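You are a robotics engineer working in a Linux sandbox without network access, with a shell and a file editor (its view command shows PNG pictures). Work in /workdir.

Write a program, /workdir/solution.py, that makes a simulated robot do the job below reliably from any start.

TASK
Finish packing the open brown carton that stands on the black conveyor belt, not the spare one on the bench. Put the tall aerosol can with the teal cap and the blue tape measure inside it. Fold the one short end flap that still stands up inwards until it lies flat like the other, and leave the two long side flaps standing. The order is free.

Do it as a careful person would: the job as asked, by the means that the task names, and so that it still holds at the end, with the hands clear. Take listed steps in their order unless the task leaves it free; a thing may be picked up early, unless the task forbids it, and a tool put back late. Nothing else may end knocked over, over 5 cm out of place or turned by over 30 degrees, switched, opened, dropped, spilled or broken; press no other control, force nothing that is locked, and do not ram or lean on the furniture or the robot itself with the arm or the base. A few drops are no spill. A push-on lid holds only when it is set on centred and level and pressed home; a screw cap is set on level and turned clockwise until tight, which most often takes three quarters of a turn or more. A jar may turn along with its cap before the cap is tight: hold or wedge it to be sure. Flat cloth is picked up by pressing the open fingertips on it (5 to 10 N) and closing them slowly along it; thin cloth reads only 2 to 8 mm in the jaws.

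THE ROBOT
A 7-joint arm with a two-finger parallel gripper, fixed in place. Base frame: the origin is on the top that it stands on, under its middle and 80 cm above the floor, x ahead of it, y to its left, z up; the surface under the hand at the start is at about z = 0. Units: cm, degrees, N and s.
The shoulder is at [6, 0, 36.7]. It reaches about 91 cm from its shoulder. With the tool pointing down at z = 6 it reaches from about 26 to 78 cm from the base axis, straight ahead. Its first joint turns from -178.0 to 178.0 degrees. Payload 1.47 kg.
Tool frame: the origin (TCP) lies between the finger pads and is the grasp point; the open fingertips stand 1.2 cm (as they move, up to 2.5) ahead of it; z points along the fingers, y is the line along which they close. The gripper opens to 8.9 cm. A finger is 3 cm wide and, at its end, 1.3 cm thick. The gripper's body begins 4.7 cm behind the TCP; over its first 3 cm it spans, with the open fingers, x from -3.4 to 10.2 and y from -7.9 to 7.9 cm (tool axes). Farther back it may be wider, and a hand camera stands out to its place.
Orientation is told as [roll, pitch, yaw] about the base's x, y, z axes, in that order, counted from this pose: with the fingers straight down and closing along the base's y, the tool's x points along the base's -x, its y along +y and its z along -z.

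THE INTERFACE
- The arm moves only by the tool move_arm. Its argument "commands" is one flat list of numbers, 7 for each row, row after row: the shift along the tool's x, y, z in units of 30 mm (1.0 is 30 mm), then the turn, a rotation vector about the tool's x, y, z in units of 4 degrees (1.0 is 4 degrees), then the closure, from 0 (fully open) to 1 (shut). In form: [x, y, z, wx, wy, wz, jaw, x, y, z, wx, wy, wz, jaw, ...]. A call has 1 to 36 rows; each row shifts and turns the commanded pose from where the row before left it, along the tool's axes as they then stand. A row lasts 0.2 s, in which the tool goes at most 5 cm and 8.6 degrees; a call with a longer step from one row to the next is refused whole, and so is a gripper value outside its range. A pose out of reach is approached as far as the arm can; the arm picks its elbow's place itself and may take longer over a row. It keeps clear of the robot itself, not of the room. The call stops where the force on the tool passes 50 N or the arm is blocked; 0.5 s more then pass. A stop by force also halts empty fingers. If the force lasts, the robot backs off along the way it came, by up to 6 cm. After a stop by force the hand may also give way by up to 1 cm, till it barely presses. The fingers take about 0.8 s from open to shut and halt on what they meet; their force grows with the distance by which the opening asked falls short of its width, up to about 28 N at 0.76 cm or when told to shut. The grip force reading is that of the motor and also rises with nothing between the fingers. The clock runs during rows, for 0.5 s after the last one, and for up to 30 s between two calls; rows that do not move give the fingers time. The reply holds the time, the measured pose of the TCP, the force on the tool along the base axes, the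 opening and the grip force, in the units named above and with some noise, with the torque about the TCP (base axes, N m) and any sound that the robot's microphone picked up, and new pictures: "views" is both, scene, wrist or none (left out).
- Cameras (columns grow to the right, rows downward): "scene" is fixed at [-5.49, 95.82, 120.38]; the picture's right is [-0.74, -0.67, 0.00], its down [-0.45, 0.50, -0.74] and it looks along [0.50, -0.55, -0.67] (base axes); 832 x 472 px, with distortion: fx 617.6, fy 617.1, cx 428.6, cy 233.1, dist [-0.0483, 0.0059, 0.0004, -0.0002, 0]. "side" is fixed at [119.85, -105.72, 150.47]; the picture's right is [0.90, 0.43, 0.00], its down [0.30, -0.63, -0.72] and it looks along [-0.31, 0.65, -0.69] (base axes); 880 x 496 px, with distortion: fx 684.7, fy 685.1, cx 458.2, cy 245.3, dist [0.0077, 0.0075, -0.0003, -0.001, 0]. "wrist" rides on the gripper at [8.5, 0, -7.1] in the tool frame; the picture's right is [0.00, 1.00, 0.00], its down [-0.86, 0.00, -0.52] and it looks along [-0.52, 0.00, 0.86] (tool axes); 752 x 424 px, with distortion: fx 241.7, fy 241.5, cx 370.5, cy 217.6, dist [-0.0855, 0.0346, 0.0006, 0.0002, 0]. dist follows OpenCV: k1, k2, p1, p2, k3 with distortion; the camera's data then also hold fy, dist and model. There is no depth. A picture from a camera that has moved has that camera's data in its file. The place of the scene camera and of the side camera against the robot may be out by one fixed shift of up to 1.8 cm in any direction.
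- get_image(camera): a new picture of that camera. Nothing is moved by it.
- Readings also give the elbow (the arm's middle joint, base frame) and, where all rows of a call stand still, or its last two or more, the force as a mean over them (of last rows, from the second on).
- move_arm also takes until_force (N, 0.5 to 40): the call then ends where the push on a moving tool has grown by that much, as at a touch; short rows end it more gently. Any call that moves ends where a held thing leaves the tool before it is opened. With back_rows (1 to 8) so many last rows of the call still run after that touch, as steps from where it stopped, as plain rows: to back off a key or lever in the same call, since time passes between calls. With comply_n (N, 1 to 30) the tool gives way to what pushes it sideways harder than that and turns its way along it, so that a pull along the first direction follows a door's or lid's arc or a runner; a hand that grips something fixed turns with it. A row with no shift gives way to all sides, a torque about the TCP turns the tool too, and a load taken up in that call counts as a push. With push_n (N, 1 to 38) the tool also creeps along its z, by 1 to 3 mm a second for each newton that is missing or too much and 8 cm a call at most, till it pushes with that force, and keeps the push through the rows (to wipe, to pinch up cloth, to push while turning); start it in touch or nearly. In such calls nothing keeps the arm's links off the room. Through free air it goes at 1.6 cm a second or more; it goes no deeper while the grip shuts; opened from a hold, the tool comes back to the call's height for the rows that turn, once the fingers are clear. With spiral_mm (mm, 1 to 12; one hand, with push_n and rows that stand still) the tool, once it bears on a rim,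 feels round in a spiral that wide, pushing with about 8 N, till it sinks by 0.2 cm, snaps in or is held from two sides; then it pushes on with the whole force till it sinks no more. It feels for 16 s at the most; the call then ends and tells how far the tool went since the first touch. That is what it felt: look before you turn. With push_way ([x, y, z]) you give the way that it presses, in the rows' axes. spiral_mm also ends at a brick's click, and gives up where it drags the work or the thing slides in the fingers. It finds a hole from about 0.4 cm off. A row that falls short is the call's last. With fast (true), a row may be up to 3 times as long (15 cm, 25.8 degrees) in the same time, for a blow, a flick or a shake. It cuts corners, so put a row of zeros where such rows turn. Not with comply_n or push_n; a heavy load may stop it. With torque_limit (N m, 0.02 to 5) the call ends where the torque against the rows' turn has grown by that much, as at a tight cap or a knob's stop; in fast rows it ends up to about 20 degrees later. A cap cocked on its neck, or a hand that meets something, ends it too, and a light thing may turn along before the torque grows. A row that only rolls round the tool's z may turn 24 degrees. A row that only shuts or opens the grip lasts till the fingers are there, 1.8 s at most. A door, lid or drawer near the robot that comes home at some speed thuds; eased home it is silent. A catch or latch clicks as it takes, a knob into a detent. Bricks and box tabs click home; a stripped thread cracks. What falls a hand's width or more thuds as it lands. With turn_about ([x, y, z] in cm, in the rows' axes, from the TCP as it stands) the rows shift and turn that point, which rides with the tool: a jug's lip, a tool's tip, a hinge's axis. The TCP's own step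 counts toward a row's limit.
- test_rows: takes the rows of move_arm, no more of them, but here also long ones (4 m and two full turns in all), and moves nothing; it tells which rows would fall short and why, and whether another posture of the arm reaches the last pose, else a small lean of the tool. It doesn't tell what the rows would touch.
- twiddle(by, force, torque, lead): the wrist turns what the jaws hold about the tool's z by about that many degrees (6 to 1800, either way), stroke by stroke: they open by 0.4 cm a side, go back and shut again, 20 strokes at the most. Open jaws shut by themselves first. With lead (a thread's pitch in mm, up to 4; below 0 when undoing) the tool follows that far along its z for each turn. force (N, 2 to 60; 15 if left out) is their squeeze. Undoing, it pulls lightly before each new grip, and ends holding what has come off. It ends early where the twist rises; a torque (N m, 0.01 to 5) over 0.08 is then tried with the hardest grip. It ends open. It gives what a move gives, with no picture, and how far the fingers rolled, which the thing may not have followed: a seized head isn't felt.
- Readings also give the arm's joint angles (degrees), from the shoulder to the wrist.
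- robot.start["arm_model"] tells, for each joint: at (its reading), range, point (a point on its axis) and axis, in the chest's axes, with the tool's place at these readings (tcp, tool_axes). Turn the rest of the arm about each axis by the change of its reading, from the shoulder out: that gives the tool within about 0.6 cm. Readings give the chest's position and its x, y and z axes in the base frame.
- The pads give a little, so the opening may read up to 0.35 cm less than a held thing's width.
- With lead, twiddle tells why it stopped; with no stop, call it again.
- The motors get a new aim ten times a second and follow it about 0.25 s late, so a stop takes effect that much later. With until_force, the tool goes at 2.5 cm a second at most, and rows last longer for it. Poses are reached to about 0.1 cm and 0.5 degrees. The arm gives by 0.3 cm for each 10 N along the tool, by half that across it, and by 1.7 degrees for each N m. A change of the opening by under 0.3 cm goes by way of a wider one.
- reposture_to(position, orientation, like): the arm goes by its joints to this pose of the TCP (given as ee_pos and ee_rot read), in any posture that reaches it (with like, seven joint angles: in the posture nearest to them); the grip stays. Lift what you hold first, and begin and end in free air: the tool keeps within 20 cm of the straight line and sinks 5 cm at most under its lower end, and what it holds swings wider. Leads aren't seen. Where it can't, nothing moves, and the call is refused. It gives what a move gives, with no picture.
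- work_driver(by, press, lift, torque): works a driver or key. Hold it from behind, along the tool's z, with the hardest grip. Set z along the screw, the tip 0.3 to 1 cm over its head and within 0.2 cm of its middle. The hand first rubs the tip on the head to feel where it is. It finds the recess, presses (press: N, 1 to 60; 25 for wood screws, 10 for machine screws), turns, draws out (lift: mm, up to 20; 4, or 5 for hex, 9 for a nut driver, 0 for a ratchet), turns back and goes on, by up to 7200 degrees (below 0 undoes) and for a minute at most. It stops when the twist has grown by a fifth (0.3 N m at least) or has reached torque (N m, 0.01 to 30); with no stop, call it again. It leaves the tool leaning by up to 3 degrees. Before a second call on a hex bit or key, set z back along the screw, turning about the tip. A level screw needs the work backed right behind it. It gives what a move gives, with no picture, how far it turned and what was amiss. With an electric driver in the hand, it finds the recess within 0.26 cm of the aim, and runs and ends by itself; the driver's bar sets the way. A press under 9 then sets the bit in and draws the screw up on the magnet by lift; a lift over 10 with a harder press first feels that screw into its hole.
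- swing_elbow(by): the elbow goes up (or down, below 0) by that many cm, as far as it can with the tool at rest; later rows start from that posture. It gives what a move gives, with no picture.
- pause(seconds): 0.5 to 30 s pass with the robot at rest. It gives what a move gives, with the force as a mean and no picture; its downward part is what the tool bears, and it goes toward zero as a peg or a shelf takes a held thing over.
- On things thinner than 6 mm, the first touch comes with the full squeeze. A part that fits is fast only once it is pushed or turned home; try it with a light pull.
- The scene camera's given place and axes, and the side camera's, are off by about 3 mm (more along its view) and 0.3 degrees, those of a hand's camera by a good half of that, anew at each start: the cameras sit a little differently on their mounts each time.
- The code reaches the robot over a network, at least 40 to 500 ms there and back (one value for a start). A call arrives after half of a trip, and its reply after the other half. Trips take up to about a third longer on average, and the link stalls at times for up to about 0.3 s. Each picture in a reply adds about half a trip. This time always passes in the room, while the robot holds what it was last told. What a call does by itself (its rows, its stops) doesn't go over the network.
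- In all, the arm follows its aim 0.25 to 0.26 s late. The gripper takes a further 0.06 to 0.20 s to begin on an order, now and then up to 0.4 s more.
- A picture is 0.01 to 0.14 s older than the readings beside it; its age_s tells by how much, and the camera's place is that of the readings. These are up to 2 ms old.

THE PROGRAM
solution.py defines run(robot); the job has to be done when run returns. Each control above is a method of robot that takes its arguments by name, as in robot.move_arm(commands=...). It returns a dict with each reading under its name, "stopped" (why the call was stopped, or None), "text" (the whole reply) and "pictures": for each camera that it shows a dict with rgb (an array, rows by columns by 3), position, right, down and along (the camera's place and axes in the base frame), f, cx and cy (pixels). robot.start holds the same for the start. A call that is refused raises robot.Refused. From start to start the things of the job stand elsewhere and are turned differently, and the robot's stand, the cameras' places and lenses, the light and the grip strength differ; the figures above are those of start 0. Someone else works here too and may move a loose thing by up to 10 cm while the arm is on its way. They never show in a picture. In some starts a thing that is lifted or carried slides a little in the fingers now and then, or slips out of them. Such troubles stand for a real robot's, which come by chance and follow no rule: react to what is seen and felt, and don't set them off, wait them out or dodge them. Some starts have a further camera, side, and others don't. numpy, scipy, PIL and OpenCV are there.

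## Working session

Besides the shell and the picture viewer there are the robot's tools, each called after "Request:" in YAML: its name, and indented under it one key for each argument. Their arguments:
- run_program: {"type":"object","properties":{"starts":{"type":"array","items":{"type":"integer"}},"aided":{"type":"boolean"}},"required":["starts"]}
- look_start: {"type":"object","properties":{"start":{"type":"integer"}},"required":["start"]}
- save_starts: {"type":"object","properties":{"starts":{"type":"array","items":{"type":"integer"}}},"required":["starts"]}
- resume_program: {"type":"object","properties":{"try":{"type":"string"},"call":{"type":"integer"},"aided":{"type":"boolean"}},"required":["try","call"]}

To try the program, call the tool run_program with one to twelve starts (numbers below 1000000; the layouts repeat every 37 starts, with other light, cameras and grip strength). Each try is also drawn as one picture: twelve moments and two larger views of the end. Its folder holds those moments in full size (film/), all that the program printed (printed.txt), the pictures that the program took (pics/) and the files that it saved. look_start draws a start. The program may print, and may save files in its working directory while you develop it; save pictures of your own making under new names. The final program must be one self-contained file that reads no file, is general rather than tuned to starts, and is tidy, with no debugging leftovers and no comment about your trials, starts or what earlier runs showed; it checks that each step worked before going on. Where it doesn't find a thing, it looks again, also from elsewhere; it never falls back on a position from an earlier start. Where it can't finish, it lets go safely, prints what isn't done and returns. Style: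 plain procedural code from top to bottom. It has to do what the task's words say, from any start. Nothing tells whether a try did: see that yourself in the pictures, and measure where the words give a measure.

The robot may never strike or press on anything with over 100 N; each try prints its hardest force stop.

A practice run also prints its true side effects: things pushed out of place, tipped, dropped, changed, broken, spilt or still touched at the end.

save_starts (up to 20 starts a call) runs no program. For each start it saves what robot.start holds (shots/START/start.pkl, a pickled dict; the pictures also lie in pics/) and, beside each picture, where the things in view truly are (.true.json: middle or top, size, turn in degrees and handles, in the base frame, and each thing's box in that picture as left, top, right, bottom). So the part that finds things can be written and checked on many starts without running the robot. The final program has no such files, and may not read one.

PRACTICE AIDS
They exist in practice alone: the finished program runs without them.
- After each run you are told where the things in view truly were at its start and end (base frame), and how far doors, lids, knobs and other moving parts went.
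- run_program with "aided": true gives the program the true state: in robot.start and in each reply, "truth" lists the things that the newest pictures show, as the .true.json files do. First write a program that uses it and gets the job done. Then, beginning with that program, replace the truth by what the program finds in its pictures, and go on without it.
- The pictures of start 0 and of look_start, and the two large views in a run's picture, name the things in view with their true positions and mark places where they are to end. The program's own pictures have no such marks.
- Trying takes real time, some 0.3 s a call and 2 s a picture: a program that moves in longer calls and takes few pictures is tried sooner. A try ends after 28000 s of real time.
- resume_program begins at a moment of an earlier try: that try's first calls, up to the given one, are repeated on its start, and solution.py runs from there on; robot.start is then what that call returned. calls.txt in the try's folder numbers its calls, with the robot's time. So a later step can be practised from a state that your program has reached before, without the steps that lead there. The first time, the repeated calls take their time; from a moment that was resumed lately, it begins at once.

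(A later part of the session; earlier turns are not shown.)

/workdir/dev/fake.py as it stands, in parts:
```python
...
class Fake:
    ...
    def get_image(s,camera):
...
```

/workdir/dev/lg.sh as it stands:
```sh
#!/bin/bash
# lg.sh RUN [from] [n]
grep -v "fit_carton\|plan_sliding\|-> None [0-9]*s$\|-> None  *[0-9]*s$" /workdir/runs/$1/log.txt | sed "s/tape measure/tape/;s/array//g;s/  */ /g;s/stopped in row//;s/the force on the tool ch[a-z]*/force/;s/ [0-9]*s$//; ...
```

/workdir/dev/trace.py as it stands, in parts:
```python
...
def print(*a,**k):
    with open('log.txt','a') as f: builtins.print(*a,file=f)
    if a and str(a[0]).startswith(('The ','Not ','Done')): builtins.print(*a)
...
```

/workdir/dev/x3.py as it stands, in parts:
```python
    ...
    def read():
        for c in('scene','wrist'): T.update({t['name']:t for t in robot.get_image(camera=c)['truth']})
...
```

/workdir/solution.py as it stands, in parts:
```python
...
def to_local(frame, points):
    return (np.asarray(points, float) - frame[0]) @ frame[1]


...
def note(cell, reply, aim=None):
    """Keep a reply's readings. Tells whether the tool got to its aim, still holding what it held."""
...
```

Request:
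run_program:
  starts: [128,133,135,137,138,140,142,146,147,111,121,131]

```text
start 128: the program ran to its end; ended at 326 s after 178 calls; force stops 0; side effects: none; picture: runs/031_start128/film.png
truly, at the start (base frame, cm): contact cleaner can middle [65.5, -24.3, 7.5], turned -175.0 degrees; tape measure middle [47.7, -47.1, 2.7], turned -34.0 degrees; trailing flap of the open carton middle [56.3, 34.6, 30.9], turned to 3.0 degrees (shut 90.0, open 0.0); back flap of the open carton middle [38.7, 22.6, 31.4], turned to -3.0 degrees (shut 90.0, open 0.0); leading flap of the open carton middle [26.8, 34.8, 25.2], turned to 89.9 degrees (shut 90.0, open 0.0)
truly, at the end (base frame, cm): contact cleaner can middle [47.3, 35.6, 8.9], turned -10.0 degrees; tape measure middle [38.3, 37.8, 4.1], turned -11.0 degrees; trailing flap of the open carton middle [50.9, 34.6, 25.1], turned to 90.1 degrees (shut 90.0, open 0.0); arm tip roller middle [50.3, 50.3, 49.5], turned to -0.0 degrees (shut 0.0, open 360.0); folding arm middle [62.7, 62.7, 58.6], turned to -0.0 degrees (shut 0.0, open 70.0); back flap of the open carton middle [38.7, 22.6, 31.4], turned to -3.0 degrees (shut 90.0, open 0.0); front flap of the open carton middle [38.9, 46.7, 31.4], turned to -2.0 degrees (shut 90.0, open 0.0); leading flap of the open carton middle [26.8, 34.8, 25.2], turned to 89.5 degrees (shut 90.0, open 0.0); lid middle [47.3, 35.6, 16.1], turned -10.0 degrees
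truly, parts that move: trailing flap of the open carton turns from 90 (shut) to 0 (open) degrees: 3 at the start, 3 to 94.4 on the way, 90.1 at the end; back flap of the open carton turns from 90 (shut) to 0 (open) degrees: -3 at the start, -3 to -3 on the way, -3 at the end; leading flap of the open carton turns from 90 (shut) to 0 (open) degrees: 89.9 at the start, 89.5 to 89.9 on the way, 89.5 at the end; start button slides from 0 (shut) to 5 (open) mm: -0 at the start, -0 to -0 on the way, -0 at the end; stop button slides from 0 (shut) to 5 (open) mm: -0 at the start, -0 to -0 on the way, -0 at the end; main switch turns from 0 (shut) to 90 (open) degrees: 90 at the start, 90 to 90 on the way, 90 at the end; reset button slides from 0 (shut) to 5 (open) mm: -0 at the start, -0 to -0 on the way, -0 at the end; air valve turns from 0 (shut) to 90 (open) degrees: 90 at the start, 90 to 90 on the way, 90 at the end
Done: both things are packed and the flap lies flat.

start 133: the program ran to its end; ended at 371 s after 175 calls; force stops 0; side effects: none; picture: runs/031_start133/film.png
truly, at the start (base frame, cm): contact cleaner can middle [58.3, -34.2, 7.5], turned -100.0 degrees; open carton top [30.7, 38.3, 0.8], turned 33.0 degrees; tape measure middle [43.2, -44.0, 2.7], turned -154.0 degrees; trailing flap of the open carton middle [16.0, 28.7, 30.9], turned to 3.0 degrees (shut 90.0, open 0.0); front flap of the open carton middle [37.3, 28.3, 31.4], turned to -2.0 degrees (shut 90.0, open 0.0); arm tip roller middle [50.3, 50.3, 49.5], turned to -0.0 degrees (shut 0.0, open 360.0); leading flap of the open carton middle [40.8, 44.9, 25.2], turned to 89.9 degrees (shut 90.0, open 0.0); back flap of the open carton middle [24.1, 48.5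, 31.4], turned to -3.0 degrees (shut 90.0, open 0.0); folding arm middle [62.7, 62.7, 58.6], turned to -0.0 degrees (shut 0.0, open 70.0); open carton middle [30.7, 38.3, 12.8], turned 33.0 degrees
truly, at the end (base frame, cm): contact cleaner can middle [27.9, 37.1, 8.9], turned 131.0 degrees; tape measure middle [23.5, 29.8, 4.1], turned -26.0 degrees; trailing flap of the open carton middle [20.6, 31.7, 25.1], turned to 90.1 degrees (shut 90.0, open 0.0); front flap of the open carton middle [37.3, 28.3, 31.4], turned to -2.0 degrees (shut 90.0, open 0.0); back flap of the open carton middle [24.1, 48.5, 31.4], turned to -3.0 degrees (shut 90.0, open 0.0); arm tip roller middle [50.3, 50.3, 49.5], turned to -0.0 degrees (shut 0.0, open 360.0); leading flap of the open carton middle [40.8, 44.9, 25.2], turned to 89.5 degrees (shut 90.0, open 0.0); lid middle [27.9, 37.1, 16.1], turned 131.0 degrees
truly, parts that move: trailing flap of the open carton turns from 90 (shut) to 0 (open) degrees: 3 at the start, 3 to 95.1 on the way, 90.1 at the end; front flap of the open carton turns from 90 (shut) to 0 (open) degrees: -2 at the start, -2 to -2 on the way, -2 at the end; arm tip roller turns from 0 (shut) to 360 (open) degrees: -0 at the start, -0 to -0 on the way, -0 at the end; leading flap of the open carton turns from 90 (shut) to 0 (open) degrees: 89.9 at the start, 89.5 to 89.9 on the way, 89.5 at the end; back flap of the open carton turns from 90 (shut) to 0 (open) degrees: -3 at the start, -3 to -3 on the way, -3 at the end; folding arm turns from 0 (shut) to 70 (open) degrees: -0 at the start, -0 to -0 on the way, -0 at the end; main switch turns from 0 (shut) to 90 (open) degrees: 90 at the start, 90 to 90 on the way, 90 at the end; air valve turns from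 0 (shut) to 90 (open) degrees: 90 at the start, 90 to 90 on the way, 90 at the end
Done: both things are packed and the flap lies flat.

start 135: the program ran to its end; ended at 359 s after 184 calls; force stops 0; side effects: none; picture: runs/031_start135/film.png
truly, at the start (base frame, cm): contact cleaner can middle [68.8, -20.2, 7.5], turned -51.0 degrees; tape measure middle [51.9, -41.6, 2.7], turned -151.0 degrees; trailing flap of the open carton middle [15.8, 28.8, 30.9], turned to 3.0 degrees (shut 90.0, open 0.0); lid middle [68.8, -20.2, 14.7], turned -51.0 degrees; light bulb box middle [39.6, -24.1, 5.3], turned 39.0 degrees; light bulb box middle [47.0, -17.3, 5.3], turned 53.0 degrees
truly, at the end (base frame, cm): contact cleaner can middle [27.3, 39.8, 8.9], turned 148.0 degrees; trailing flap of the open carton middle [20.1, 32.3, 25.1], turned to 90.1 degrees (shut 90.0, open 0.0); front flap of the open carton middle [37.0, 30.6, 31.4], turned to -2.0 degrees (shut 90.0, open 0.0); back flap of the open carton middle [21.8, 49.3, 31.4], turned to -3.0 degrees (shut 90.0, open 0.0); arm tip roller middle [50.3, 50.3, 49.5], turned to -0.0 degrees (shut 0.0, open 360.0); leading flap of the open carton middle [38.8, 47.5, 25.2], turned to 89.4 degrees (shut 90.0, open 0.0)
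truly, parts that move: trailing flap of the open carton turns from 90 (shut) to 0 (open) degrees: 3 at the start, 3 to 94.4 on the way, 90.1 at the end; start button slides from 0 (shut) to 5 (open) mm: -0 at the start, -0 to -0 on the way, -0 at the end; main switch turns from 0 (shut) to 90 (open) degrees: 90 at the start, 90 to 90 on the way, 90 at the end; stop button slides from 0 (shut) to 5 (open) mm: -0 at the start, -0 to -0 on the way, -0 at the end; front flap of the open carton turns from 90 (shut) to 0 (open) degrees: -2 at the start, -2 to -2 on the way, -2 at the end; air valve turns from 0 (shut) to 90 (open) degrees: 90 at the start, 90 to 90 on the way, 90 at the end; reset button slides from 0 (shut) to 5 (open) mm: -0 at the start, -0 to -0 on the way, -0 at the end; jog button slides from 0 (shut) to 5 (open) mm: -0 at the start, -0 to -0 on the way, -0 at the end
Done: both things are packed and the flap lies flat.

start 137: the program ran to its end; ended at 384 s after 198 calls; force stops 0; side effects: none; picture: runs/031_start137/film.png
truly, at the start (base frame, cm): contact cleaner can middle [71.4, -16.1, 7.5], turned -92.0 degrees; tape measure middle [34.4, -55.2, 2.7], turned -87.0 degrees; trailing flap of the open carton middle [24.7, 31.0, 30.9], turned to 3.0 degrees (shut 90.0, open 0.0)
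truly, at the end (base frame, cm): contact cleaner can middle [33.3, 42.4, 8.9], turned -174.0 degrees; trailing flap of the open carton middle [28.6, 34.8, 25.1], turned to 90.0 degrees (shut 90.0, open 0.0); arm tip roller middle [50.3, 50.3, 49.5], turned to -0.0 degrees (shut 0.0, open 360.0); front flap of the open carton middle [45.6, 34.8, 31.4], turned to -2.0 degrees (shut 90.0, open 0.0); back flap of the open carton middle [28.6, 51.9, 31.4], turned to -3.0 degrees (shut 90.0, open 0.0); leading flap of the open carton middle [45.7, 51.8, 25.2], turned to 89.5 degrees (shut 90.0, open 0.0); folding arm middle [62.7, 62.7, 58.6], turned to -0.0 degrees (shut 0.0, open 70.0); lid middle [33.3, 42.4, 16.1], turned -174.0 degrees
truly, parts that move: trailing flap of the open carton turns from 90 (shut) to 0 (open) degrees: 3 at the start, 3 to 94.3 on the way, 90 at the end; front flap of the open carton turns from 90 (shut) to 0 (open) degrees: -2 at the start, -2 to -2 on the way, -2 at the end; stop button slides from 0 (shut) to 5 (open) mm: -0 at the start, -0 to -0 on the way, -0 at the end; reset button slides from 0 (shut) to 5 (open) mm: -0 at the start, -0 to -0 on the way, -0 at the end; air valve turns from 0 (shut) to 90 (open) degrees: 90 at the start, 90 to 90 on the way, 90 at the end; start button slides from 0 (shut) to 5 (open) mm: -0 at the start, -0 to -0 on the way, -0 at the end; main switch turns from 0 (shut) to 90 (open) degrees: 90 at the start, 90 to 90 on the way, 90 at the end; jog button slides from 0 (shut) to 5 (open) mm: -0 at the start, -0 to -0 on the way, -0 at the end
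The tape measure slipped out of the fingers.
Done: both things are packed and the flap lies flat.

start 138: the program ran to its end; ended at 440 s after 191 calls; force stops 0; side effects: none; picture: runs/031_start138/film.png
truly, at the start (base frame, cm): contact cleaner can middle [69.1, -23.0, 7.5], turned 169.0 degrees; open carton top [33.7, 39.7, 0.8], turned -46.0 degrees; tape measure middle [39.7, -42.3, 2.7], turned -162.0 degrees; trailing flap of the open carton middle [21.5, 52.2, 30.9], turned to 3.0 degrees (shut 90.0, open 0.0); arm tip roller middle [50.3, 50.3, 49.5], turned to -0.0 degrees (shut 0.0, open 360.0); front flap of the open carton middle [25.1, 31.3, 31.4], turned to -2.0 degrees (shut 90.0, open 0.0); leading flap of the open carton middle [42.2, 31.0, 25.2], turned to 89.9 degrees (shut 90.0, open 0.0); back flap of the open carton middle [42.4, 48.1, 31.4], turned to -3.0 degrees (shut 90.0, open 0.0)
truly, at the end (base frame, cm): contact cleaner can middle [27.9, 47.4, 8.9], turned 97.0 degrees; tape measure middle [32.1, 37.9, 4.1], turned -94.0 degrees; trailing flap of the open carton middle [25.3, 48.3, 25.1], turned to 90.1 degrees (shut 90.0, open 0.0); arm tip roller middle [50.3, 50.3, 49.5], turned to -0.0 degrees (shut 0.0, open 360.0); front flap of the open carton middle [25.1, 31.3, 31.4], turned to -2.0 degrees (shut 90.0, open 0.0); back flap of the open carton middle [42.4, 48.1, 31.4], turned to -3.0 degrees (shut 90.0, open 0.0); rear emergency stop middle [23.3, 87.7, 60.6], slid to 0.0 (shut 0.0, open 0.8); leading flap of the open carton middle [42.2, 31.0, 25.2], turned to 89.4 degrees (shut 90.0, open 0.0); folding arm middle [62.7, 62.7, 58.6], turned to -0.0 degrees (shut 0.0, open 70.0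); lid middle [27.9, 47.4, 16.1], turned 97.0 degrees
truly, parts that move: trailing flap of the open carton turns from 90 (shut) to 0 (open) degrees: 3 at the start, 3 to 94.5 on the way, 90.1 at the end; arm tip roller turns from 0 (shut) to 360 (open) degrees: -0 at the start, -0 to -0 on the way, -0 at the end; front flap of the open carton turns from 90 (shut) to 0 (open) degrees: -2 at the start, -2 to -2 on the way, -2 at the end; leading flap of the open carton turns from 90 (shut) to 0 (open) degrees: 89.9 at the start, 89.4 to 89.9 on the way, 89.4 at the end; back flap of the open carton turns from 90 (shut) to 0 (open) degrees: -3 at the start, -3 to -3 on the way, -3 at the end; main switch turns from 0 (shut) to 90 (open) degrees: 90 at the start, 90 to 90 on the way, 90 at the end; air valve turns from 0 (shut) to 90 (open) degrees: 90 at the start, 90 to 90 on the way, 90 at the end; start button slides from 0 (shut) to 5 (open) mm: -0 at the start, -0 to -0 on the way, -0 at the end
Done: both things are packed and the flap lies flat.

start 140: the program ran to its end; ended at 365 s after 185 calls; force stops 0; side effects: none; picture: runs/031_start140/film.png
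truly, at the start (base frame, cm): contact cleaner can middle [64.1, -24.9, 7.5], turned 25.0 degrees; open carton top [34.2, 29.6, 0.8], turned 54.0 degrees; tape measure middle [47.8, -31.2, 2.7], turned 150.0 degrees; trailing flap of the open carton middle [23.9, 15.4, 30.9], turned to 3.0 degrees (shut 90.0, open 0.0); arm tip roller middle [50.3, 50.3, 49.5], turned to -0.0 degrees (shut 0.0, open 360.0); back flap of the open carton middle [24.3, 36.7, 31.4], turned to -3.0 degrees (shut 90.0, open 0.0); front flap of the open carton middle [43.9, 22.6, 31.4], turned to -2.0 degrees (shut 90.0, open 0.0); leading flap of the open carton middle [41.2, 39.4, 25.2], turned to 89.9 degrees (shut 90.0, open 0.0); folding arm middle [62.7, 62.7, 58.6], turned to -0.0 degrees (shut 0.0, open 70.0); open carton middle [34.2, 29.6, 12.8], turned 54.0 degrees
truly, at the end (base frame, cm): contact cleaner can middle [36.7, 24.4, 8.9], turned -141.0 degrees; tape measure middle [30.8, 31.6, 4.1], turned 94.0 degrees; trailing flap of the open carton middle [27.1, 19.9, 25.1], turned to 90.1 degrees (shut 90.0, open 0.0); back flap of the open carton middle [24.3, 36.7, 31.4], turned to -3.0 degrees (shut 90.0, open 0.0); front flap of the open carton middle [43.9, 22.6, 31.4], turned to -2.0 degrees (shut 90.0, open 0.0); arm tip roller middle [50.3, 50.3, 49.5], turned to -0.0 degrees (shut 0.0, open 360.0); leading flap of the open carton middle [41.2, 39.4, 25.2], turned to 89.5 degrees (shut 90.0, open 0.0); lid middle [36.7, 24.4, 16.1], turned -141.0 degrees
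truly, parts that move: trailing flap of the open carton turns from 90 (shut) to 0 (open) degrees: 3 at the start, 3 to 94.4 on the way, 90.1 at the end; arm tip roller turns from 0 (shut) to 360 (open) degrees: -0 at the start, -0 to -0 on the way, -0 at the end; back flap of the open carton turns from 90 (shut) to 0 (open) degrees: -3 at the start, -3 to -3 on the way, -3 at the end; front flap of the open carton turns from 90 (shut) to 0 (open) degrees: -2 at the start, -2 to -2 on the way, -2 at the end; leading flap of the open carton turns from 90 (shut) to 0 (open) degrees: 89.9 at the start, 89.5 to 89.9 on the way, 89.5 at the end; folding arm turns from 0 (shut) to 70 (open) degrees: -0 at the start, -0 to -0 on the way, -0 at the end; main switch turns from 0 (shut) to 90 (open) degrees: 90 at the start, 90 to 90 on the way, 90 at the end; air valve turns from 0 (shut) to 90 (open) degrees: 90 at the start, 90 to 90 on the way, 90 at the end
Done: both things are packed and the flap lies flat.

start 142: the program ran to its end; ended at 332 s after 172 calls; force stops 0; side effects: none; picture: runs/031_start142/film.png
truly, at the start (base frame, cm): contact cleaner can middle [61.0, -25.5, 7.5], turned -124.0 degrees; open carton top [32.3, 37.5, 0.8], turned -51.0 degrees; tape measure middle [40.0, -53.3, 2.7], turned -62.0 degrees; trailing flap of the open carton middle [21.2, 51.0, 30.9], turned to 3.0 degrees (shut 90.0, open 0.0); front flap of the open carton middle [22.9, 29.9, 31.4], turned to -2.0 degrees (shut 90.0, open 0.0); leading flap of the open carton middle [39.9, 28.1, 25.2], turned to 89.9 degrees (shut 90.0, open 0.0); back flap of the open carton middle [41.6, 45.1, 31.4], turned to -3.0 degrees (shut 90.0, open 0.0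); arm tip roller middle [50.3, 50.3, 49.5], turned to -0.0 degrees (shut 0.0, open 360.0); open carton middle [32.3, 37.5, 12.8], turned -51.0 degrees
truly, at the end (base frame, cm): contact cleaner can middle [30.3, 42.5, 8.9], turned 163.0 degrees; tape measure middle [26.5, 33.8, 4.1], turned 24.0 degrees; trailing flap of the open carton middle [24.6, 46.8, 25.1], turned to 90.1 degrees (shut 90.0, open 0.0); arm tip roller middle [50.3, 50.3, 49.5], turned to -0.0 degrees (shut 0.0, open 360.0); front flap of the open carton middle [22.9, 29.9, 31.4], turned to -2.0 degrees (shut 90.0, open 0.0); back flap of the open carton middle [41.6, 45.1, 31.4], turned to -3.0 degrees (shut 90.0, open 0.0); leading flap of the open carton middle [39.9, 28.1, 25.2], turned to 89.5 degrees (shut 90.0, open 0.0); lid middle [30.3, 42.5, 16.1], turned 163.0 degrees; folding arm middle [62.7, 62.7, 58.6], turned to -0.0 degrees (shut 0.0, open 70.0)
truly, parts that move: trailing flap of the open carton turns from 90 (shut) to 0 (open) degrees: 3 at the start, 3 to 93.8 on the way, 90.1 at the end; front flap of the open carton turns from 90 (shut) to 0 (open) degrees: -2 at the start, -2 to -2 on the way, -2 at the end; leading flap of the open carton turns from 90 (shut) to 0 (open) degrees: 89.9 at the start, 89.5 to 89.9 on the way, 89.5 at the end; back flap of the open carton turns from 90 (shut) to 0 (open) degrees: -3 at the start, -3 to -3 on the way, -3 at the end; arm tip roller turns from 0 (shut) to 360 (open) degrees: -0 at the start, -0 to -0 on the way, -0 at the end; folding arm turns from 0 (shut) to 70 (open) degrees: -0 at the start, -0 to -0 on the way, -0 at the end; main switch turns from 0 (shut) to 90 (open) degrees: 90 at the start, 90 to 90 on the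 way, 90 at the end; air valve turns from 0 (shut) to 90 (open) degrees: 90 at the start, 90 to 90 on the way, 90 at the end
Done: both things are packed and the flap lies flat.

start 146: the program ran to its end; ended at 385 s after 196 calls; force stops 0; side effects: none; picture: runs/031_start146/film.png
truly, at the start (base frame, cm): contact cleaner can middle [73.1, -15.0, 7.5], turned 150.0 degrees; tape measure middle [44.7, -42.3, 2.7], turned -126.0 degrees; trailing flap of the open carton middle [27.6, 26.1, 30.9], turned to 3.0 degrees (shut 90.0, open 0.0); front flap of the open carton middle [48.5, 30.0, 31.4], turned to -2.0 degrees (shut 90.0, open 0.0); back flap of the open carton middle [31.5, 47.0, 31.4], turned to -3.0 degrees (shut 90.0, open 0.0); arm tip roller middle [50.3, 50.3, 49.5], turned to -0.0 degrees (shut 0.0, open 360.0)
truly, at the end (base frame, cm): contact cleaner can middle [36.5, 37.6, 8.9], turned 84.0 degrees; trailing flap of the open carton middle [31.5, 29.9, 25.1], turned to 90.1 degrees (shut 90.0, open 0.0); arm tip roller middle [50.3, 50.3, 49.5], turned to -0.0 degrees (shut 0.0, open 360.0); front flap of the open carton middle [48.5, 30.0, 31.4], turned to -2.0 degrees (shut 90.0, open 0.0); back flap of the open carton middle [31.5, 47.0, 31.4], turned to -3.0 degrees (shut 90.0, open 0.0); leading flap of the open carton middle [48.6, 47.0, 25.2], turned to 89.5 degrees (shut 90.0, open 0.0); folding arm middle [62.7, 62.7, 58.6], turned to -0.0 degrees (shut 0.0, open 70.0)
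truly, parts that move: trailing flap of the open carton turns from 90 (shut) to 0 (open) degrees: 3 at the start, 3 to 94.2 on the way, 90.1 at the end; front flap of the open carton turns from 90 (shut) to 0 (open) degrees: -2 at the start, -2 to -2 on the way, -2 at the end; back flap of the open carton turns from 90 (shut) to 0 (open) degrees: -3 at the start, -3 to -3 on the way, -3 at the end; arm tip roller turns from 0 (shut) to 360 (open) degrees: -0 at the start, -0 to -0 on the way, -0 at the end; main switch turns from 0 (shut) to 90 (open) degrees: 90 at the start, 90 to 90 on the way, 90 at the end; air valve turns from 0 (shut) to 90 (open) degrees: 90 at the start, 90 to 90 on the way, 90 at the end; start button slides from 0 (shut) to 5 (open) mm: -0 at the start, -0 to -0 on the way, -0 at the end; stop button slides from 0 (shut) to 5 (open) mm: -0 at the start, -0 to -0 on the way, -0 at the end
Done: both things are packed and the flap lies flat.

start 147: the program ran to its end; ended at 396 s after 180 calls; force stops 0; side effects: none; picture: runs/031_start147/film.png
truly, at the start (base frame, cm): contact cleaner can middle [67.8, -21.7, 7.5], turned 3.0 degrees; open carton top [32.5, 25.7, 0.8], turned -113.0 degrees; tape measure middle [34.4, -49.2, 2.7], turned 2.0 degrees; trailing flap of the open carton middle [39.4, 41.9, 30.9], turned to 3.0 degrees (shut 90.0, open 0.0); front flap of the open carton middle [21.5, 30.5, 31.4], turned to -2.0 degrees (shut 90.0, open 0.0); back flap of the open carton middle [43.7, 21.0, 31.4], turned to -3.0 degrees (shut 90.0, open 0.0); leading flap of the open carton middle [27.8, 14.7, 25.2], turned to 89.9 degrees (shut 90.0, open 0.0); arm tip roller middle [50.3, 50.3, 49.5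], turned to -0.0 degrees (shut 0.0, open 360.0); open carton middle [32.5, 25.7, 12.8], turned -113.0 degrees
truly, at the end (base frame, cm): contact cleaner can middle [36.8, 35.1, 8.9], turned -68.0 degrees; tape measure middle [30.5, 26.2, 4.1], turned 40.0 degrees; trailing flap of the open carton middle [37.3, 36.8, 25.1], turned to 90.1 degrees (shut 90.0, open 0.0); arm tip roller middle [50.3, 50.3, 49.5], turned to -0.0 degrees (shut 0.0, open 360.0); front flap of the open carton middle [21.5, 30.5, 31.4], turned to -2.0 degrees (shut 90.0, open 0.0); back flap of the open carton middle [43.7, 21.0, 31.4], turned to -3.0 degrees (shut 90.0, open 0.0); folding arm middle [62.7, 62.7, 58.6], turned to -0.0 degrees (shut 0.0, open 70.0); leading flap of the open carton middle [27.8, 14.6, 25.2], turned to 89.5 degrees (shut 90.0, open 0.0); lid middle [36.8, 35.1, 16.1], turned -68.0 degrees
truly, parts that move: trailing flap of the open carton turns from 90 (shut) to 0 (open) degrees: 3 at the start, 3 to 94.7 on the way, 90.1 at the end; front flap of the open carton turns from 90 (shut) to 0 (open) degrees: -2 at the start, -2 to -2 on the way, -2 at the end; back flap of the open carton turns from 90 (shut) to 0 (open) degrees: -3 at the start, -3 to -3 on the way, -3 at the end; leading flap of the open carton turns from 90 (shut) to 0 (open) degrees: 89.9 at the start, 89.5 to 89.9 on the way, 89.5 at the end; arm tip roller turns from 0 (shut) to 360 (open) degrees: -0 at the start, -0 to -0 on the way, -0 at the end; main switch turns from 0 (shut) to 90 (open) degrees: 90 at the start, 90 to 90 on the way, 90 at the end; air valve turns from 0 (shut) to 90 (open) degrees: 90 at the start, 90 to 90 on the way, 90 at the end; start button slides from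 0 (shut) to 5 (open) mm: -0 at the start, -0 to -0 on the way, -0 at the end
Done: both things are packed and the flap lies flat.

start 111: the program ran to its end; ended at 526 s after 234 calls; force stops 0; side effects: none; picture: runs/031_start111/film.png
truly, at the start (base frame, cm): contact cleaner can middle [85.4, -20.8, 8.1], turned -102.0 degrees; tape measure middle [73.2, -10.1, 3.3], turned 178.0 degrees; trailing flap of the open carton middle [72.6, 28.8, 31.5], turned to 3.0 degrees (shut 90.0, open 0.0)
truly, at the end (base frame, cm): contact cleaner can middle [77.6, 41.1, 9.5], turned 30.0 degrees; open carton top [81.9, 43.7, 1.4], turned 59.0 degrees; tape measure middle [85.2, 33.4, 3.0], turned -61.0 degrees; trailing flap of the open carton middle [75.7, 33.4, 25.8], turned to 89.7 degrees (shut 90.0, open 0.0); back flap of the open carton middle [70.6, 50.6, 31.8], turned to -13.8 degrees (shut 90.0, open 0.0); front flap of the open carton middle [92.2, 37.5, 32.0], turned to -2.4 degrees (shut 90.0, open 0.0); lid middle [77.6, 41.1, 16.7], turned 30.0 degrees
truly, parts that move: trailing flap of the open carton turns from 90 (shut) to 0 (open) degrees: 3 at the start, 3 to 95 on the way, 89.7 at the end; start button slides from 0 (shut) to 5 (open) mm: -0 at the start, -0 to -0 on the way, -0 at the end; stop button slides from 0 (shut) to 5 (open) mm: -0 at the start, -0 to -0 on the way, -0 at the end; main switch turns from 0 (shut) to 90 (open) degrees: 90 at the start, 90 to 90 on the way, 90 at the end; reset button slides from 0 (shut) to 5 (open) mm: -0 at the start, -0 to -0 on the way, -0 at the end; air valve turns from 0 (shut) to 90 (open) degrees: 90 at the start, 90 to 90 on the way, 90 at the end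; jog button slides from 0 (shut) to 5 (open) mm: -0 at the start, -0 to -0 on the way, -0 at the end; front flap of the open carton turns from 90 (shut) to 0 (open) degrees: -2 at the start, -2.4 to -2 on the way, -2.4 at the end
Done: both things are packed and the flap lies flat.

start 121: the program ran to its end; ended at 499 s after 233 calls; force stops 0; side effects: none; picture: runs/031_start121/film.png
truly, at the start (base frame, cm): contact cleaner can middle [39.2, -62.2, 8.1], turned -178.0 degrees; open carton top [83.4, -22.6, 1.4], turned -31.0 degrees; tape measure middle [32.6, -43.7, 3.3], turned 6.0 degrees; trailing flap of the open carton middle [68.4, -13.6, 31.5], turned to 3.0 degrees (shut 90.0, open 0.0)
truly, at the end (base frame, cm): contact cleaner can middle [80.0, -19.2, 9.5], turned 137.0 degrees; open carton top [83.2, -22.4, 1.4], turned -32.0 degrees; tape measure middle [75.8, -26.9, 4.7], turned -92.0 degrees; trailing flap of the open carton middle [73.0, -16.0, 25.8], turned to 89.5 degrees (shut 90.0, open 0.0); front flap of the open carton middle [76.8, -32.6, 32.0], turned to -2.0 degrees (shut 90.0, open 0.0); back flap of the open carton middle [89.5, -12.3, 32.0], turned to -1.4 degrees (shut 90.0, open 0.0); lid middle [80.0, -19.2, 16.7], turned 137.0 degrees; leading flap of the open carton middle [93.4, -28.8, 25.8], turned to 89.3 degrees (shut 90.0, open 0.0)
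truly, parts that move: trailing flap of the open carton turns from 90 (shut) to 0 (open) degrees: 3 at the start, 2.9 to 93.7 on the way, 89.5 at the end; front flap of the open carton turns from 90 (shut) to 0 (open) degrees: -2 at the start, -2 to -2 on the way, -2 at the end; start button slides from 0 (shut) to 5 (open) mm: -0 at the start, -0 to -0 on the way, -0 at the end; main switch turns from 0 (shut) to 90 (open) degrees: 90 at the start, 90 to 90 on the way, 90 at the end; stop button slides from 0 (shut) to 5 (open) mm: -0 at the start, -0 to -0 on the way, -0 at the end; reset button slides from 0 (shut) to 5 (open) mm: -0 at the start, -0 to -0 on the way, -0 at the end; air valve turns from 0 (shut) to 90 (open) degrees: 90 at the start, 90 to 90 on the way, 90 at the end; jog button slides from 0 (shut) to 5 (open) mm: -0 at the start, -0 to -0 on the way, -0 at the end
Done: both things are packed and the flap lies flat.

start 131: the program ran to its end; ended at 657 s after 336 calls; force stops 0; side effects: lube on the floor; lube/cap on the floor; lube/cap was dropped, not set down; picture: runs/031_start131/film.png
truly, at the start (base frame, cm): contact cleaner can middle [88.9, -11.7, 8.1], turned 8.0 degrees; tape measure middle [53.4, -9.6, 3.3], turned -137.0 degrees; trailing flap of the open carton middle [57.8, 45.4, 31.5], turned to 3.0 degrees (shut 90.0, open 0.0)
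truly, at the end (base frame, cm): contact cleaner can middle [195.8, -106.4, -76.7], turned -151.0 degrees; open carton top [69.8, 57.4, 1.4], turned 46.0 degrees; trailing flap of the open carton middle [61.4, 48.8, 25.8], turned to 89.7 degrees (shut 90.0, open 0.0); back flap of the open carton middle [61.1, 65.9, 32.0], turned to -3.2 degrees (shut 90.0, open 0.0); front flap of the open carton middle [78.4, 49.1, 32.0], turned to -2.0 degrees (shut 90.0, open 0.0)
truly, parts that move: trailing flap of the open carton turns from 90 (shut) to 0 (open) degrees: 3 at the start, 3 to 92.3 on the way, 89.7 at the end; front flap of the open carton turns from 90 (shut) to 0 (open) degrees: -2 at the start, -2 to -2 on the way, -2 at the end; start button slides from 0 (shut) to 5 (open) mm: -0 at the start, -0 to -0 on the way, -0 at the end; stop button slides from 0 (shut) to 5 (open) mm: -0 at the start, -0 to -0 on the way, -0 at the end; main switch turns from 0 (shut) to 90 (open) degrees: 90 at the start, 90 to 90 on the way, 90 at the end; reset button slides from 0 (shut) to 5 (open) mm: -0 at the start, -0 to -0 on the way, -0 at the end; air valve turns from 0 (shut) to 90 (open) degrees: 90 at the start, 90 to 90 on the way, 90 at the end; jog button slides from 0 (shut) to 5 (open) mm: -0 at the start, -0 to -0 on the way, -0 at the end
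The can slipped out of the fingers.
Not done: the can was not seen in the carton.
```

View /workdir/runs/031_start131/film.png

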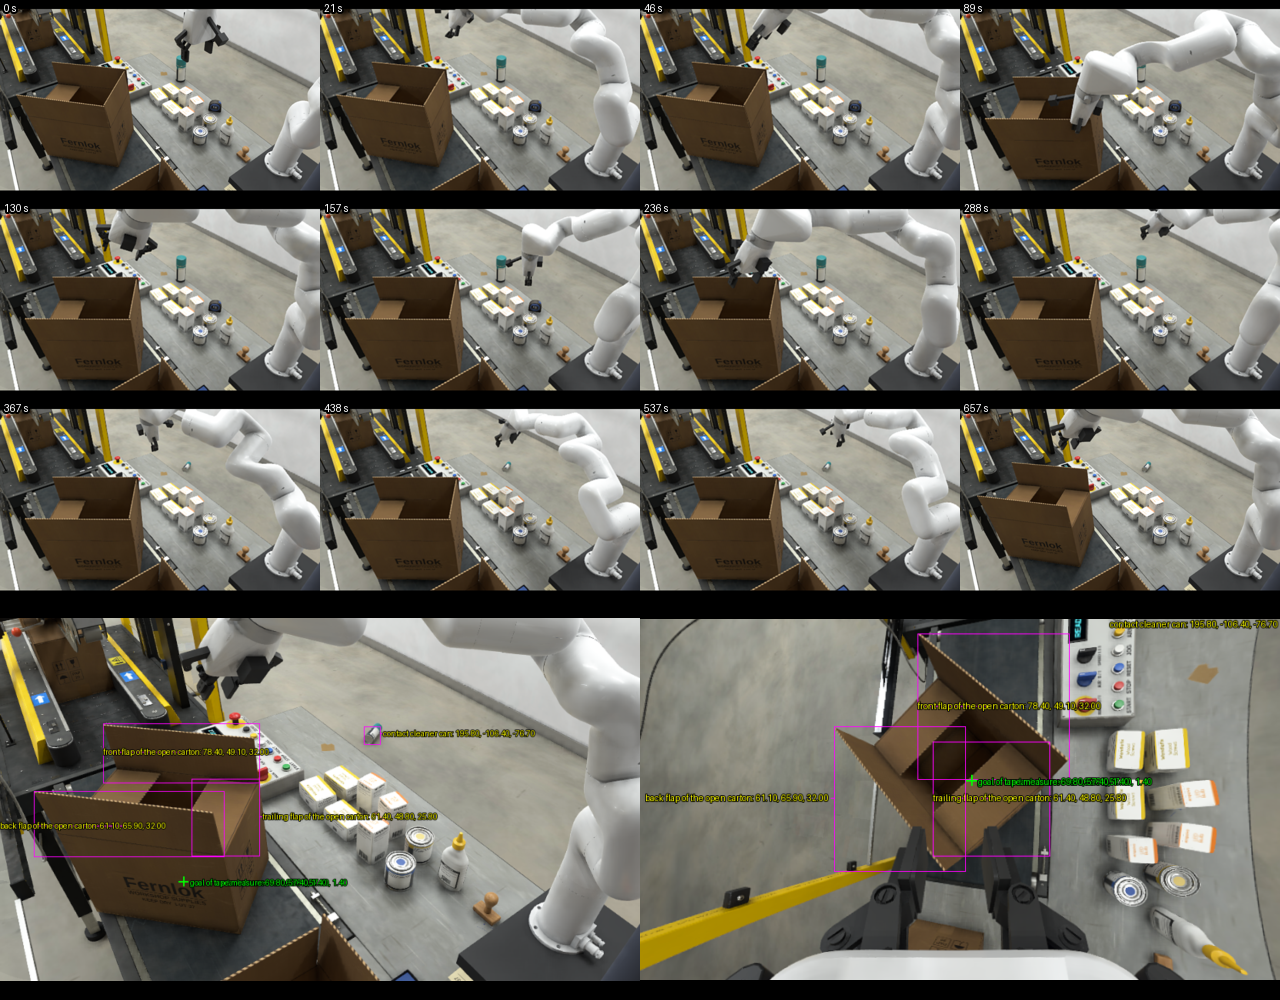

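```bash
cd /workdir/runs/031_start131; ls . film | head -40; wc -l calls.txt; sed -n 1,3p calls.txt | cut -c1-250; grep -n "thud\|heard" calls.txt | cut -c1-200 | head; cat printed.txt
```

```text
.:
calls.txt
film
film.png
pics
printed.txt
solution.py

film:
00_0s.png
01_21s.png
02_46s.png
03_89s.png
04_130s.png
05_157s.png
06_236s.png
07_288s.png
08_367s.png
09_438s.png
10_537s.png
11_657s.png
336 calls.txt
1 1.2 s pause
2 1.6 s get_image
3 3.5 s pause
The can slipped out of the fingers.
Not done: the can was not seen in the carton.
```

```bash
cd /workdir/runs/031_start131; awk '$2>275 && $2<365' calls.txt | tr '\n' ';'; echo; ls pics | grep png | tr '\n' ' ' | cut -c1-1500
```

```text
125 275.1 s pause;126 275.4 s get_image;127 277.6 s reposture_to;128 279.1 s reposture_to;129 280.7 s reposture_to;130 282.1 s pause;131 282.4 s get_image;132 284.6 s reposture_to;133 286.2 s reposture_to;134 287.5 s pause;135 287.9 s get_image;136 290.1 s reposture_to;137 291.6 s reposture_to;138 293.0 s reposture_to;139 294.4 s pause;140 294.7 s get_image;141 297.0 s reposture_to;142 298.5 s reposture_to;143 299.9 s pause;144 300.2 s get_image;145 303.2 s reposture_to;146 305.7 s reposture_to;147 307.0 s pause;148 307.4 s get_image;149 314.9 s reposture_to;150 317.4 s reposture_to;151 318.8 s pause;152 319.1 s get_image;153 325.7 s move_arm;154 327.0 s pause;155 327.4 s get_image;156 332.4 s move_arm;157 334.5 s move_arm;158 338.2 s move_arm;159 340.5 s move_arm;160 342.8 s move_arm;161 344.4 s reposture_to;162 345.9 s reposture_to;163 347.2 s pause;164 347.6 s get_image;165 349.9 s reposture_to;166 351.4 s reposture_to;167 352.7 s pause;168 353.1 s get_image;169 356.5 s reposture_to;170 359.0 s reposture_to;171 360.4 s pause;172 360.8 s get_image;
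000_scene.png 000_side.png 000_wrist.png 002_scene.png 004_side.png 006_wrist.png 013_wrist.png 016_wrist.png 019_scene.png 021_side.png 026_wrist.png 031_wrist.png 035_wrist.png 040_wrist.png 047_wrist.png 059_wrist.png 064_wrist.png 069_wrist.png 073_scene.png 075_side.png 080_wrist.png 084_wrist.png 089_wrist.png 092_wrist.png 097_wrist.png 104_wrist.png 108_wrist.png 116_wrist.png 126_wrist.png 130_wrist.png 137_wrist.png 143_wrist.png 146_wrist.png 149_scene.png 151_side.png 156_wrist.png 160_wrist.png 166_wrist.png 170_wrist.png 175_wrist.png 179_wrist.png 183_wrist.png 193_wrist.png 197_wrist.png 201_wrist.png 207_wrist.png 210_wrist.png 212_scene.png 214_side.png 218_wrist.png 222_wrist.png 224_scene.png 226_side.png 231_wrist.png 235_wrist.png 240_wrist.png 243_wrist.png 248_wrist.png 254_wrist.png 259_wrist.png 263_wrist.png 268_wrist.png 272_wrist.png 274_scene.png 276_side.png 280_wrist.png 284_wrist.png 286_scene.png 288_side.png 293_wrist.png 297_wrist.png 302_wrist.png 306_wrist.png 311_wrist.png 317_wrist.png 321_wrist.png 326_wrist.png 332_wrist.png 342_wrist.png 346_wrist.png 350_wrist.png 356_wrist.png 366_wrist.png 370_wrist.png 374_wrist.png 
```

```bash
cd /workdir; cp solution.py dev/built_031.py; cat dev/loader.py; cat > dev/x4.py <<'EOF'
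exec(open('/workdir/dev/built_031.py').read())
def run(robot):
    cell={"robot":robot,"jaw":1.0,"held":None}
    note(cell,robot.start)
    r=robot.get_image(camera='wrist')
    T={t['name']:t for t in r['truth']}
    c=T['contact cleaner can']; 
    print('pose',cell['pose'][0],'pointing',cell['pose'][1][:,2].round(2),'width',cell['width'],'grip',robot.start['finger_force'],'F',robot.start['wrist_force'])
    print('can',c['centre'],c['tilt'],c['foot_top_z'],'top in hand',to_local(cell['pose'],np.array(c['centre'])+[0,0,9.5]).round(2))
    from PIL import Image
    Image.fromarray(r['pictures']['wrist']['rgb']).save('grip_wrist.png')
EOF
cp dev/x4.py solution.py
```

```text
exec(open('/workdir/dev/lib.py').read())
exec(compile(open('/workdir/dev/trace.py').read(),'trace.py','exec'))
```

Request:
resume_program:
  try: "031_start131"
  call: 157
  aided: true

```text
start 131: the program ran to its end; ended at 334 s after 1 calls; force stops 0; side effects: carton was pushed out of place; lube/cap is still touched; picture: runs/032_start131/film.png
truly, at the start (base frame, cm): contact cleaner can middle [88.9, -11.7, 8.1], turned 8.0 degrees; tape measure middle [53.4, -9.6, 3.3], turned -137.0 degrees; trailing flap of the open carton middle [57.8, 45.4, 31.5], turned to 3.0 degrees (shut 90.0, open 0.0)
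truly, at the end (base frame, cm): contact cleaner can middle [88.9, -11.6, 8.1], turned 8.0 degrees; tape measure middle [45.7, 49.6, 4.7], turned 25.0 degrees; trailing flap of the open carton middle [48.0, 42.6, 31.5], turned to 3.1 degrees (shut 90.0, open 0.0); lid middle [88.9, -11.5, 15.3], turned 8.0 degrees; box of wood screws middle [79.0, 2.7, 2.6], turned 3.0 degrees; light bulb box middle [66.0, 2.2, 5.9], turned 8.0 degrees; start button middle [91.5, 15.5, 6.6], slid to -0.0 (shut 0.0, open 0.5); box of wood screws middle [79.0, 12.2, 2.6], turned -4.0 degrees; stop button middle [97.0, 15.5, 6.6], slid to -0.0 (shut 0.0, open 0.5); reset button middle [102.5, 15.5, 6.6], slid to -0.0 (shut 0.0, open 0.5); jog button middle [108.0, 15.5, 6.6], slid to -0.0 (shut 0.0, open 0.5); box of wood screws middle [65.0, 12.2, 2.6], turned 2.0 degrees; main switch middle [92.0, 24.0, 7.2], turned to 90.0 degrees (shut 0.0, open 90.0); light bulb box middle [56.0, 2.7, 5.9], turned -6.0 degrees; arm button middle [113.5, 15.5, 6.6], slid to -0.0 (shut 0.0, open 0.5); air valve middle [100.0, 24.0, 7.2], turned to 90.0 degrees (shut 0.0, open 90.0)
truly, parts that move: trailing flap of the open carton turns from 90 (shut) to 0 (open) degrees: 3 at the start, 3 to 3.1 on the way, 3.1 at the end; front flap of the open carton turns from 90 (shut) to 0 (open) degrees: -2 at the start, -2 to -2 on the way, -2 at the end; start button slides from 0 (shut) to 5 (open) mm: -0 at the start, -0 to -0 on the way, -0 at the end; stop button slides from 0 (shut) to 5 (open) mm: -0 at the start, -0 to -0 on the way, -0 at the end; main switch turns from 0 (shut) to 90 (open) degrees: 90 at the start, 90 to 90 on the way, 90 at the end; reset button slides from 0 (shut) to 5 (open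) mm: -0 at the start, -0 to -0 on the way, -0 at the end; air valve turns from 0 (shut) to 90 (open) degrees: 90 at the start, 90 to 90 on the way, 90 at the end; jog button slides from 0 (shut) to 5 (open) mm: -0 at the start, -0 to -0 on the way, -0 at the end
pose [ 88.97 -11.49  16.21] pointing [ 0.63 -0.09 -0.77] width 6.57 grip 27.6 F [-0.3, -0.9, 2.1]
can [88.9, -11.6, 8.1] 1 [0.0, 16.2] top in hand [ 0.84  0.12 -1.11]
```

```bash
cd /workdir; cp dev/built_031.py solution.py; for r in 029_start37 029_start39 029_start60 029_start67 030_start92 030_start85; do echo == $r; dev/lg.sh $r | grep -n "find_carton\|slide_carton\|! t\|plan_packing\|plan_parking" | cut -c1-130 | tail -17 | grep -v "plan_packing None"; done
```

```text
== 029_start37
2:38 find_carton True at 36.8 -1.6 60 -4.5 -0.4 1.9 err 0.4 -1.5 1.6 -1.1
3: 38 plan_packing cost 15.3 -2.5 2.1 16. -10.7 22.6 -21.1 22.4
6: 106 find_carton True at 13.5 -0.3 61 -6.1 -0.2 3.1 err 0.3 -1.4 1.8 0.1
7:106 slide_carton True
8: 106 plan_packing cost 2.5 1.7 -5.7 5.4 114.1 -23.4 90. 19.1
10:106 slide_carton False
23: 180 plan_packing cost 2.7 -1.1 -5.7 5.9 165. 30. -71.4 22.1
42: 297 plan_parking cost -1.7 25.8 7.7 0. 7.7 -3.7 25.8 2. 
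43: ! t 315.7 13: force at 70.71 -18.03 16.05 aim 70.8 -17.9 14.7 F -0.3 0.6 -2.8 w 6.61 
55: 369 plan_packing cost -2.0 2.6 3. 0. -40.9 -0.8 44.5 22.4
58: ! t 396.9 13: force at 54.45 43.87 17.05 aim 54.4 43.9 15.5 F -0.3 0.3 -3.3 w 6.48 
65: 484 find_carton True at 13.4 -0.2 61 -5.6 -1.1 90.5 err 0.2 -0.8 0.9 0.4
67: ! t 518.8 at 63.33 41.52 34.73 aim 63.5 41.4 34.5 F -7.1 1.0 4.1 w 0.34 
68: 536 find_carton True at 36.4 -1.5 61 -3.1 -0.6 87.8 err 0.4 -1.4 1.4 -1.8
69:536 slide_carton True
== 029_start39
2:38 find_carton True at 28.2 -4.2 147 -1.7 -3.3 3.2 err 0.2 1.3 -1.3 0.2
3: 38 plan_packing cost 12.9 6.7 2.9 15.6 -58.6 13.4 -22.2 26.1
6: 104 find_carton True at 0.4 -2.5 162 -0.2 -3. 4.5 err 0.3 1.4 -1. 1.5
7:104 slide_carton True
8: 104 plan_packing cost 0.3 3.3 5.9 2.1 28.5 -28.6 51.6 19.5
10:104 slide_carton False
28: 217 plan_packing cost 1.8 -1.8 4.1 4.1 -96.9 -11.1 0. 12.3
47: 322 plan_parking cost -3.1 20. 13.1 0. -133.1 -0.5 10.7 2.6
48: ! t 339.6 12: force at 64.78 -12.24 15.71 aim 64.8 -12.2 14.2 F 0.9 0.0 -2.0 w 6.53 
60: 391 plan_packing cost -2.3 3.6 -3.3 0. -112.6 -0.5 0.4 19.3
63: ! t 421.3 12: force at 48.54 45.96 17.07 aim 48.5 45.9 15.5 F 0.6 -0.2 -2.6 w 6.52 
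70: 493 find_carton True at 0.4 -2.5 163 -0.4 -3.3 89.4 err 0.3 1.2 -1.3 -0.7
72: 550 find_carton True at 27.7 -3.5 148 0.5 -3.2 90.3 err 0.1 0.4 -1.2 0.7
73:550 slide_carton True
== 029_start60
2:37 find_carton True at 31.1 -0.1 -38 -2.2 -1.4 4.5 err 0.2 0.8 0.6 1.5
3: 37 plan_packing cost 14.7 -4.4 0.2 15.6 -20.2 23.1 11.2 26.7
6: 102 find_carton True at 1.5 -4.1 -0 -2.5 -8.8 5.7 err 0.3 0.6 0.9 1.9
7:102 slide_carton True
8: 102 plan_packing cost -3.1 5.7 0.2 0. -111.2 -12.1 77.5 28.7
9: 102 plan_packing cost -2.6 -1.9 -1.2 0. -9.9 -4.3 -6.9 7.8
24: 171 plan_packing cost -3.9 3.4 -5.1 0. 158.5 -20.3 71.4 16.6
27: ! t 198.8 18: force at 43.43 36.41 9.4 aim 43.5 36.4 9. F -0.5 -0.3 -2.5 w 3.22 
44: 273 plan_parking cost -3.3 18.9 8.3 0. -5.9 -0.2 9.4 0. 
45: ! t 290.9 12: force at 63.38 -17.57 15.83 aim 63.4 -17.6 14.3 F -0.3 -0.3 -2.3 w 6.53 
57: 339 plan_packing cost -2.8 2.7 1.1 0. 107.9 1.9 -43.4 8.8
60: ! t 366.8 12: force at 42.82 42.16 17.2 aim 42.9 42.1 15.6 F 0.5 0.3 -2.7 w 6.58 
67: ! t 419.7 at 38.1 41.09 28.6 aim 38. 41.1 28.7 F 0.1 0.2 0.6 w 0.0 heard: thud
68: 434 find_carton True at 1.7 -3.7 -1 -0.7 -10.4 89. err 0.2 2.4 -0.7 -1.1
70: 490 find_carton True at 31. 0.4 -37 -0.9 -10. 91.9 err 0.2 2.2 -0.2 2.3
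71:490 slide_carton True
== 029_start67
2:36 find_carton True at 42.1 -6.8 -15 -1.1 -2.2 3.4 err 0.4 1.9 -0.2 0.4
3: 36 plan_packing cost 25.9 -1.4 -5.8 28.7 40.2 29.1 -7.4 24.2
6: 101 find_carton True at -0.6 -4.8 4 -0.4 -2.6 1.4 err 0.5 2.6 -0.6 -1. 
7:101 slide_carton True
8: 101 plan_packing cost -2.5 5.2 -4.3 0. 59.9 -25. 82.8 23.9
9: 101 plan_packing cost -2.6 -3. 0.1 0. -88.9 -4.8 -11.5 6.4
24: 174 plan_packing cost -3.5 5.3 -3.7 0. 84.9 -9. 17.7 28.3
27: ! t 206.2 12: force at 44.29 37.31 6.56 aim 44.3 37.3 5.1 F 0.0 0.2 -2.5 w 3.21 
44: 283 plan_parking cost -2.0 25.6 10. 0. -20.2 -2.4 61.1 0.1
45: ! t 298.7 12: force at 70.36 -15.26 16.09 aim 70.4 -15.4 14.5 F 0.3 0.3 -1.5 w 6.5 
57: 347 plan_packing cost -2.7 -1.8 2.1 0. -90.1 -3.5 -33.4 7.9
60: ! t 376.1 13: force at 37.11 42.63 17.17 aim 37.1 42.7 15.7 F 0.1 0.0 -2.4 w 6.47 
67: 446 find_carton True at -0.6 -4.8 4 -0.8 -2.3 91.4 err 0.4 2.2 -0.3 1.3
69: 504 find_carton True at 41.9 -5.8 -14 0.1 -3.4 90.9 err 0.6 3.1 -1.1 1.4
70:504 slide_carton True
== 030_start92
3: 38 plan_packing cost 11.9 -4.2 -4.5 15. -7.8 -2.1 -7.6 29.6
6: 99 find_carton True at -0.6 -5.1 1 -3.8 -0.3 4.8 err 0.4 -0.8 1.7 1.4
7:99 slide_carton True
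8: 99 plan_packing cost -0.5 6.7 -1.5 1.4 132.3 25.9 -81.1 20.9
9: 99 plan_packing cost -2.4 -3.2 1.1 0. -30.9 -5. -22.1 9.3
24: 168 plan_packing cost -1.4 -3. -1.6 0. -108.4 -26.3 -33.5 41.9
27: ! t 200.4 11: force at 35.85 38.53 6.0 aim 35.8 38.7 4.1 F 0.5 0.4 -2.4 w 3.23 
44: 284 plan_parking cost -3.3 20.3 15. 0. -0.8 0.2 -10.5 0. 
45: ! t 300.7 12: force at 64.96 -10.56 15.73 aim 65. -10.5 14.2 F 0.0 -0.9 -2.4 w 6.57 
57: 352 plan_packing cost -2.6 1.6 1.6 0. 164.1 -2.4 86.5 9.3
60: ! t 382.3 12: force at 40.19 42.03 17.14 aim 40.1 42.1 15.6 F 0.1 0.3 -3.1 w 6.61 
67: ! t 434.2 26: force at 35.38 35.97 28.03 aim 35.3 36. 27.7 F -0.1 -0.4 0.4 w 0.02 
68: ! t 436.7 at 35.39 36.01 29.0 aim 35.4 36. 29. F -0.5 0.3 -0.8 w 0.02 heard: thud
69: 451 find_carton True at -0.6 -5. 1 -3.1 -1.1 91.4 err 0.4 -0.1 0.9 1.3
71: ! t 483.8 at 55.25 35.08 34.55 aim 55.3 35.1 34.5 F -7.6 0.2 1.3 w 0.42 
72: 500 find_carton True at 28.9 -3.3 -16 -2.8 -1.2 90.6 err 0.3 0.2 -0.3 1. 
73:500 slide_carton True
== 030_start85
2:35 find_carton True at 24. 1.3 63 -3.2 -2.5 3.7 err 0.3 -0.2 -0.5 0.7
3: 35 plan_packing cost 13.2 -3.5 4.3 15.7 -25. 5.8 24.6 31. 
6: 78 find_carton True at 13.3 0.4 62 -3.1 -2.7 3.6 err 0.2 -0.1 -0.6 0.6
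7:78 slide_carton True
8: 78 plan_packing cost 7.6 -5.5 2.7 10.6 -10.5 -19.2 19.4 28.5
10:78 slide_carton False
28: 180 plan_packing cost 7.6 -5.2 2.2 11. -8.3 -18.1 29.9 31.2
31: ! t 204.7 at 69.33 -2.5 16.22 aim 69.3 -2.5 16.3 F -0.3 1.0 0.2 w 4.65 heard: thud
48: 279 plan_parking cost -1.2 16.3 12.6 0.4 -89. 0.9 71.2 0. 
49: ! t 297.4 14: force at 40.9 -44.92 16.35 aim 40.8 -44.9 15.1 F 0.3 -0.3 -3.7 w 6.48 
61: 346 plan_packing cost -0.7 1.2 0.2 0.1 159.6 -5. 78.9 32.2
64: ! t 375.4 13: force at 76.35 -1.85 17.28 aim 76.3 -1.9 15.8 F -0.7 0.4 -1.9 w 6.48 
71: 440 find_carton True at 13.4 0.4 61 -3.5 -2.2 87.4 err 0.2 -0.5 -0.1 -2.7
73: 475 find_carton True at 23.4 1.5 62 -2.3 -3. 89.4 err 0.3 0. -0.9 -0.4
74:475 slide_carton True
```

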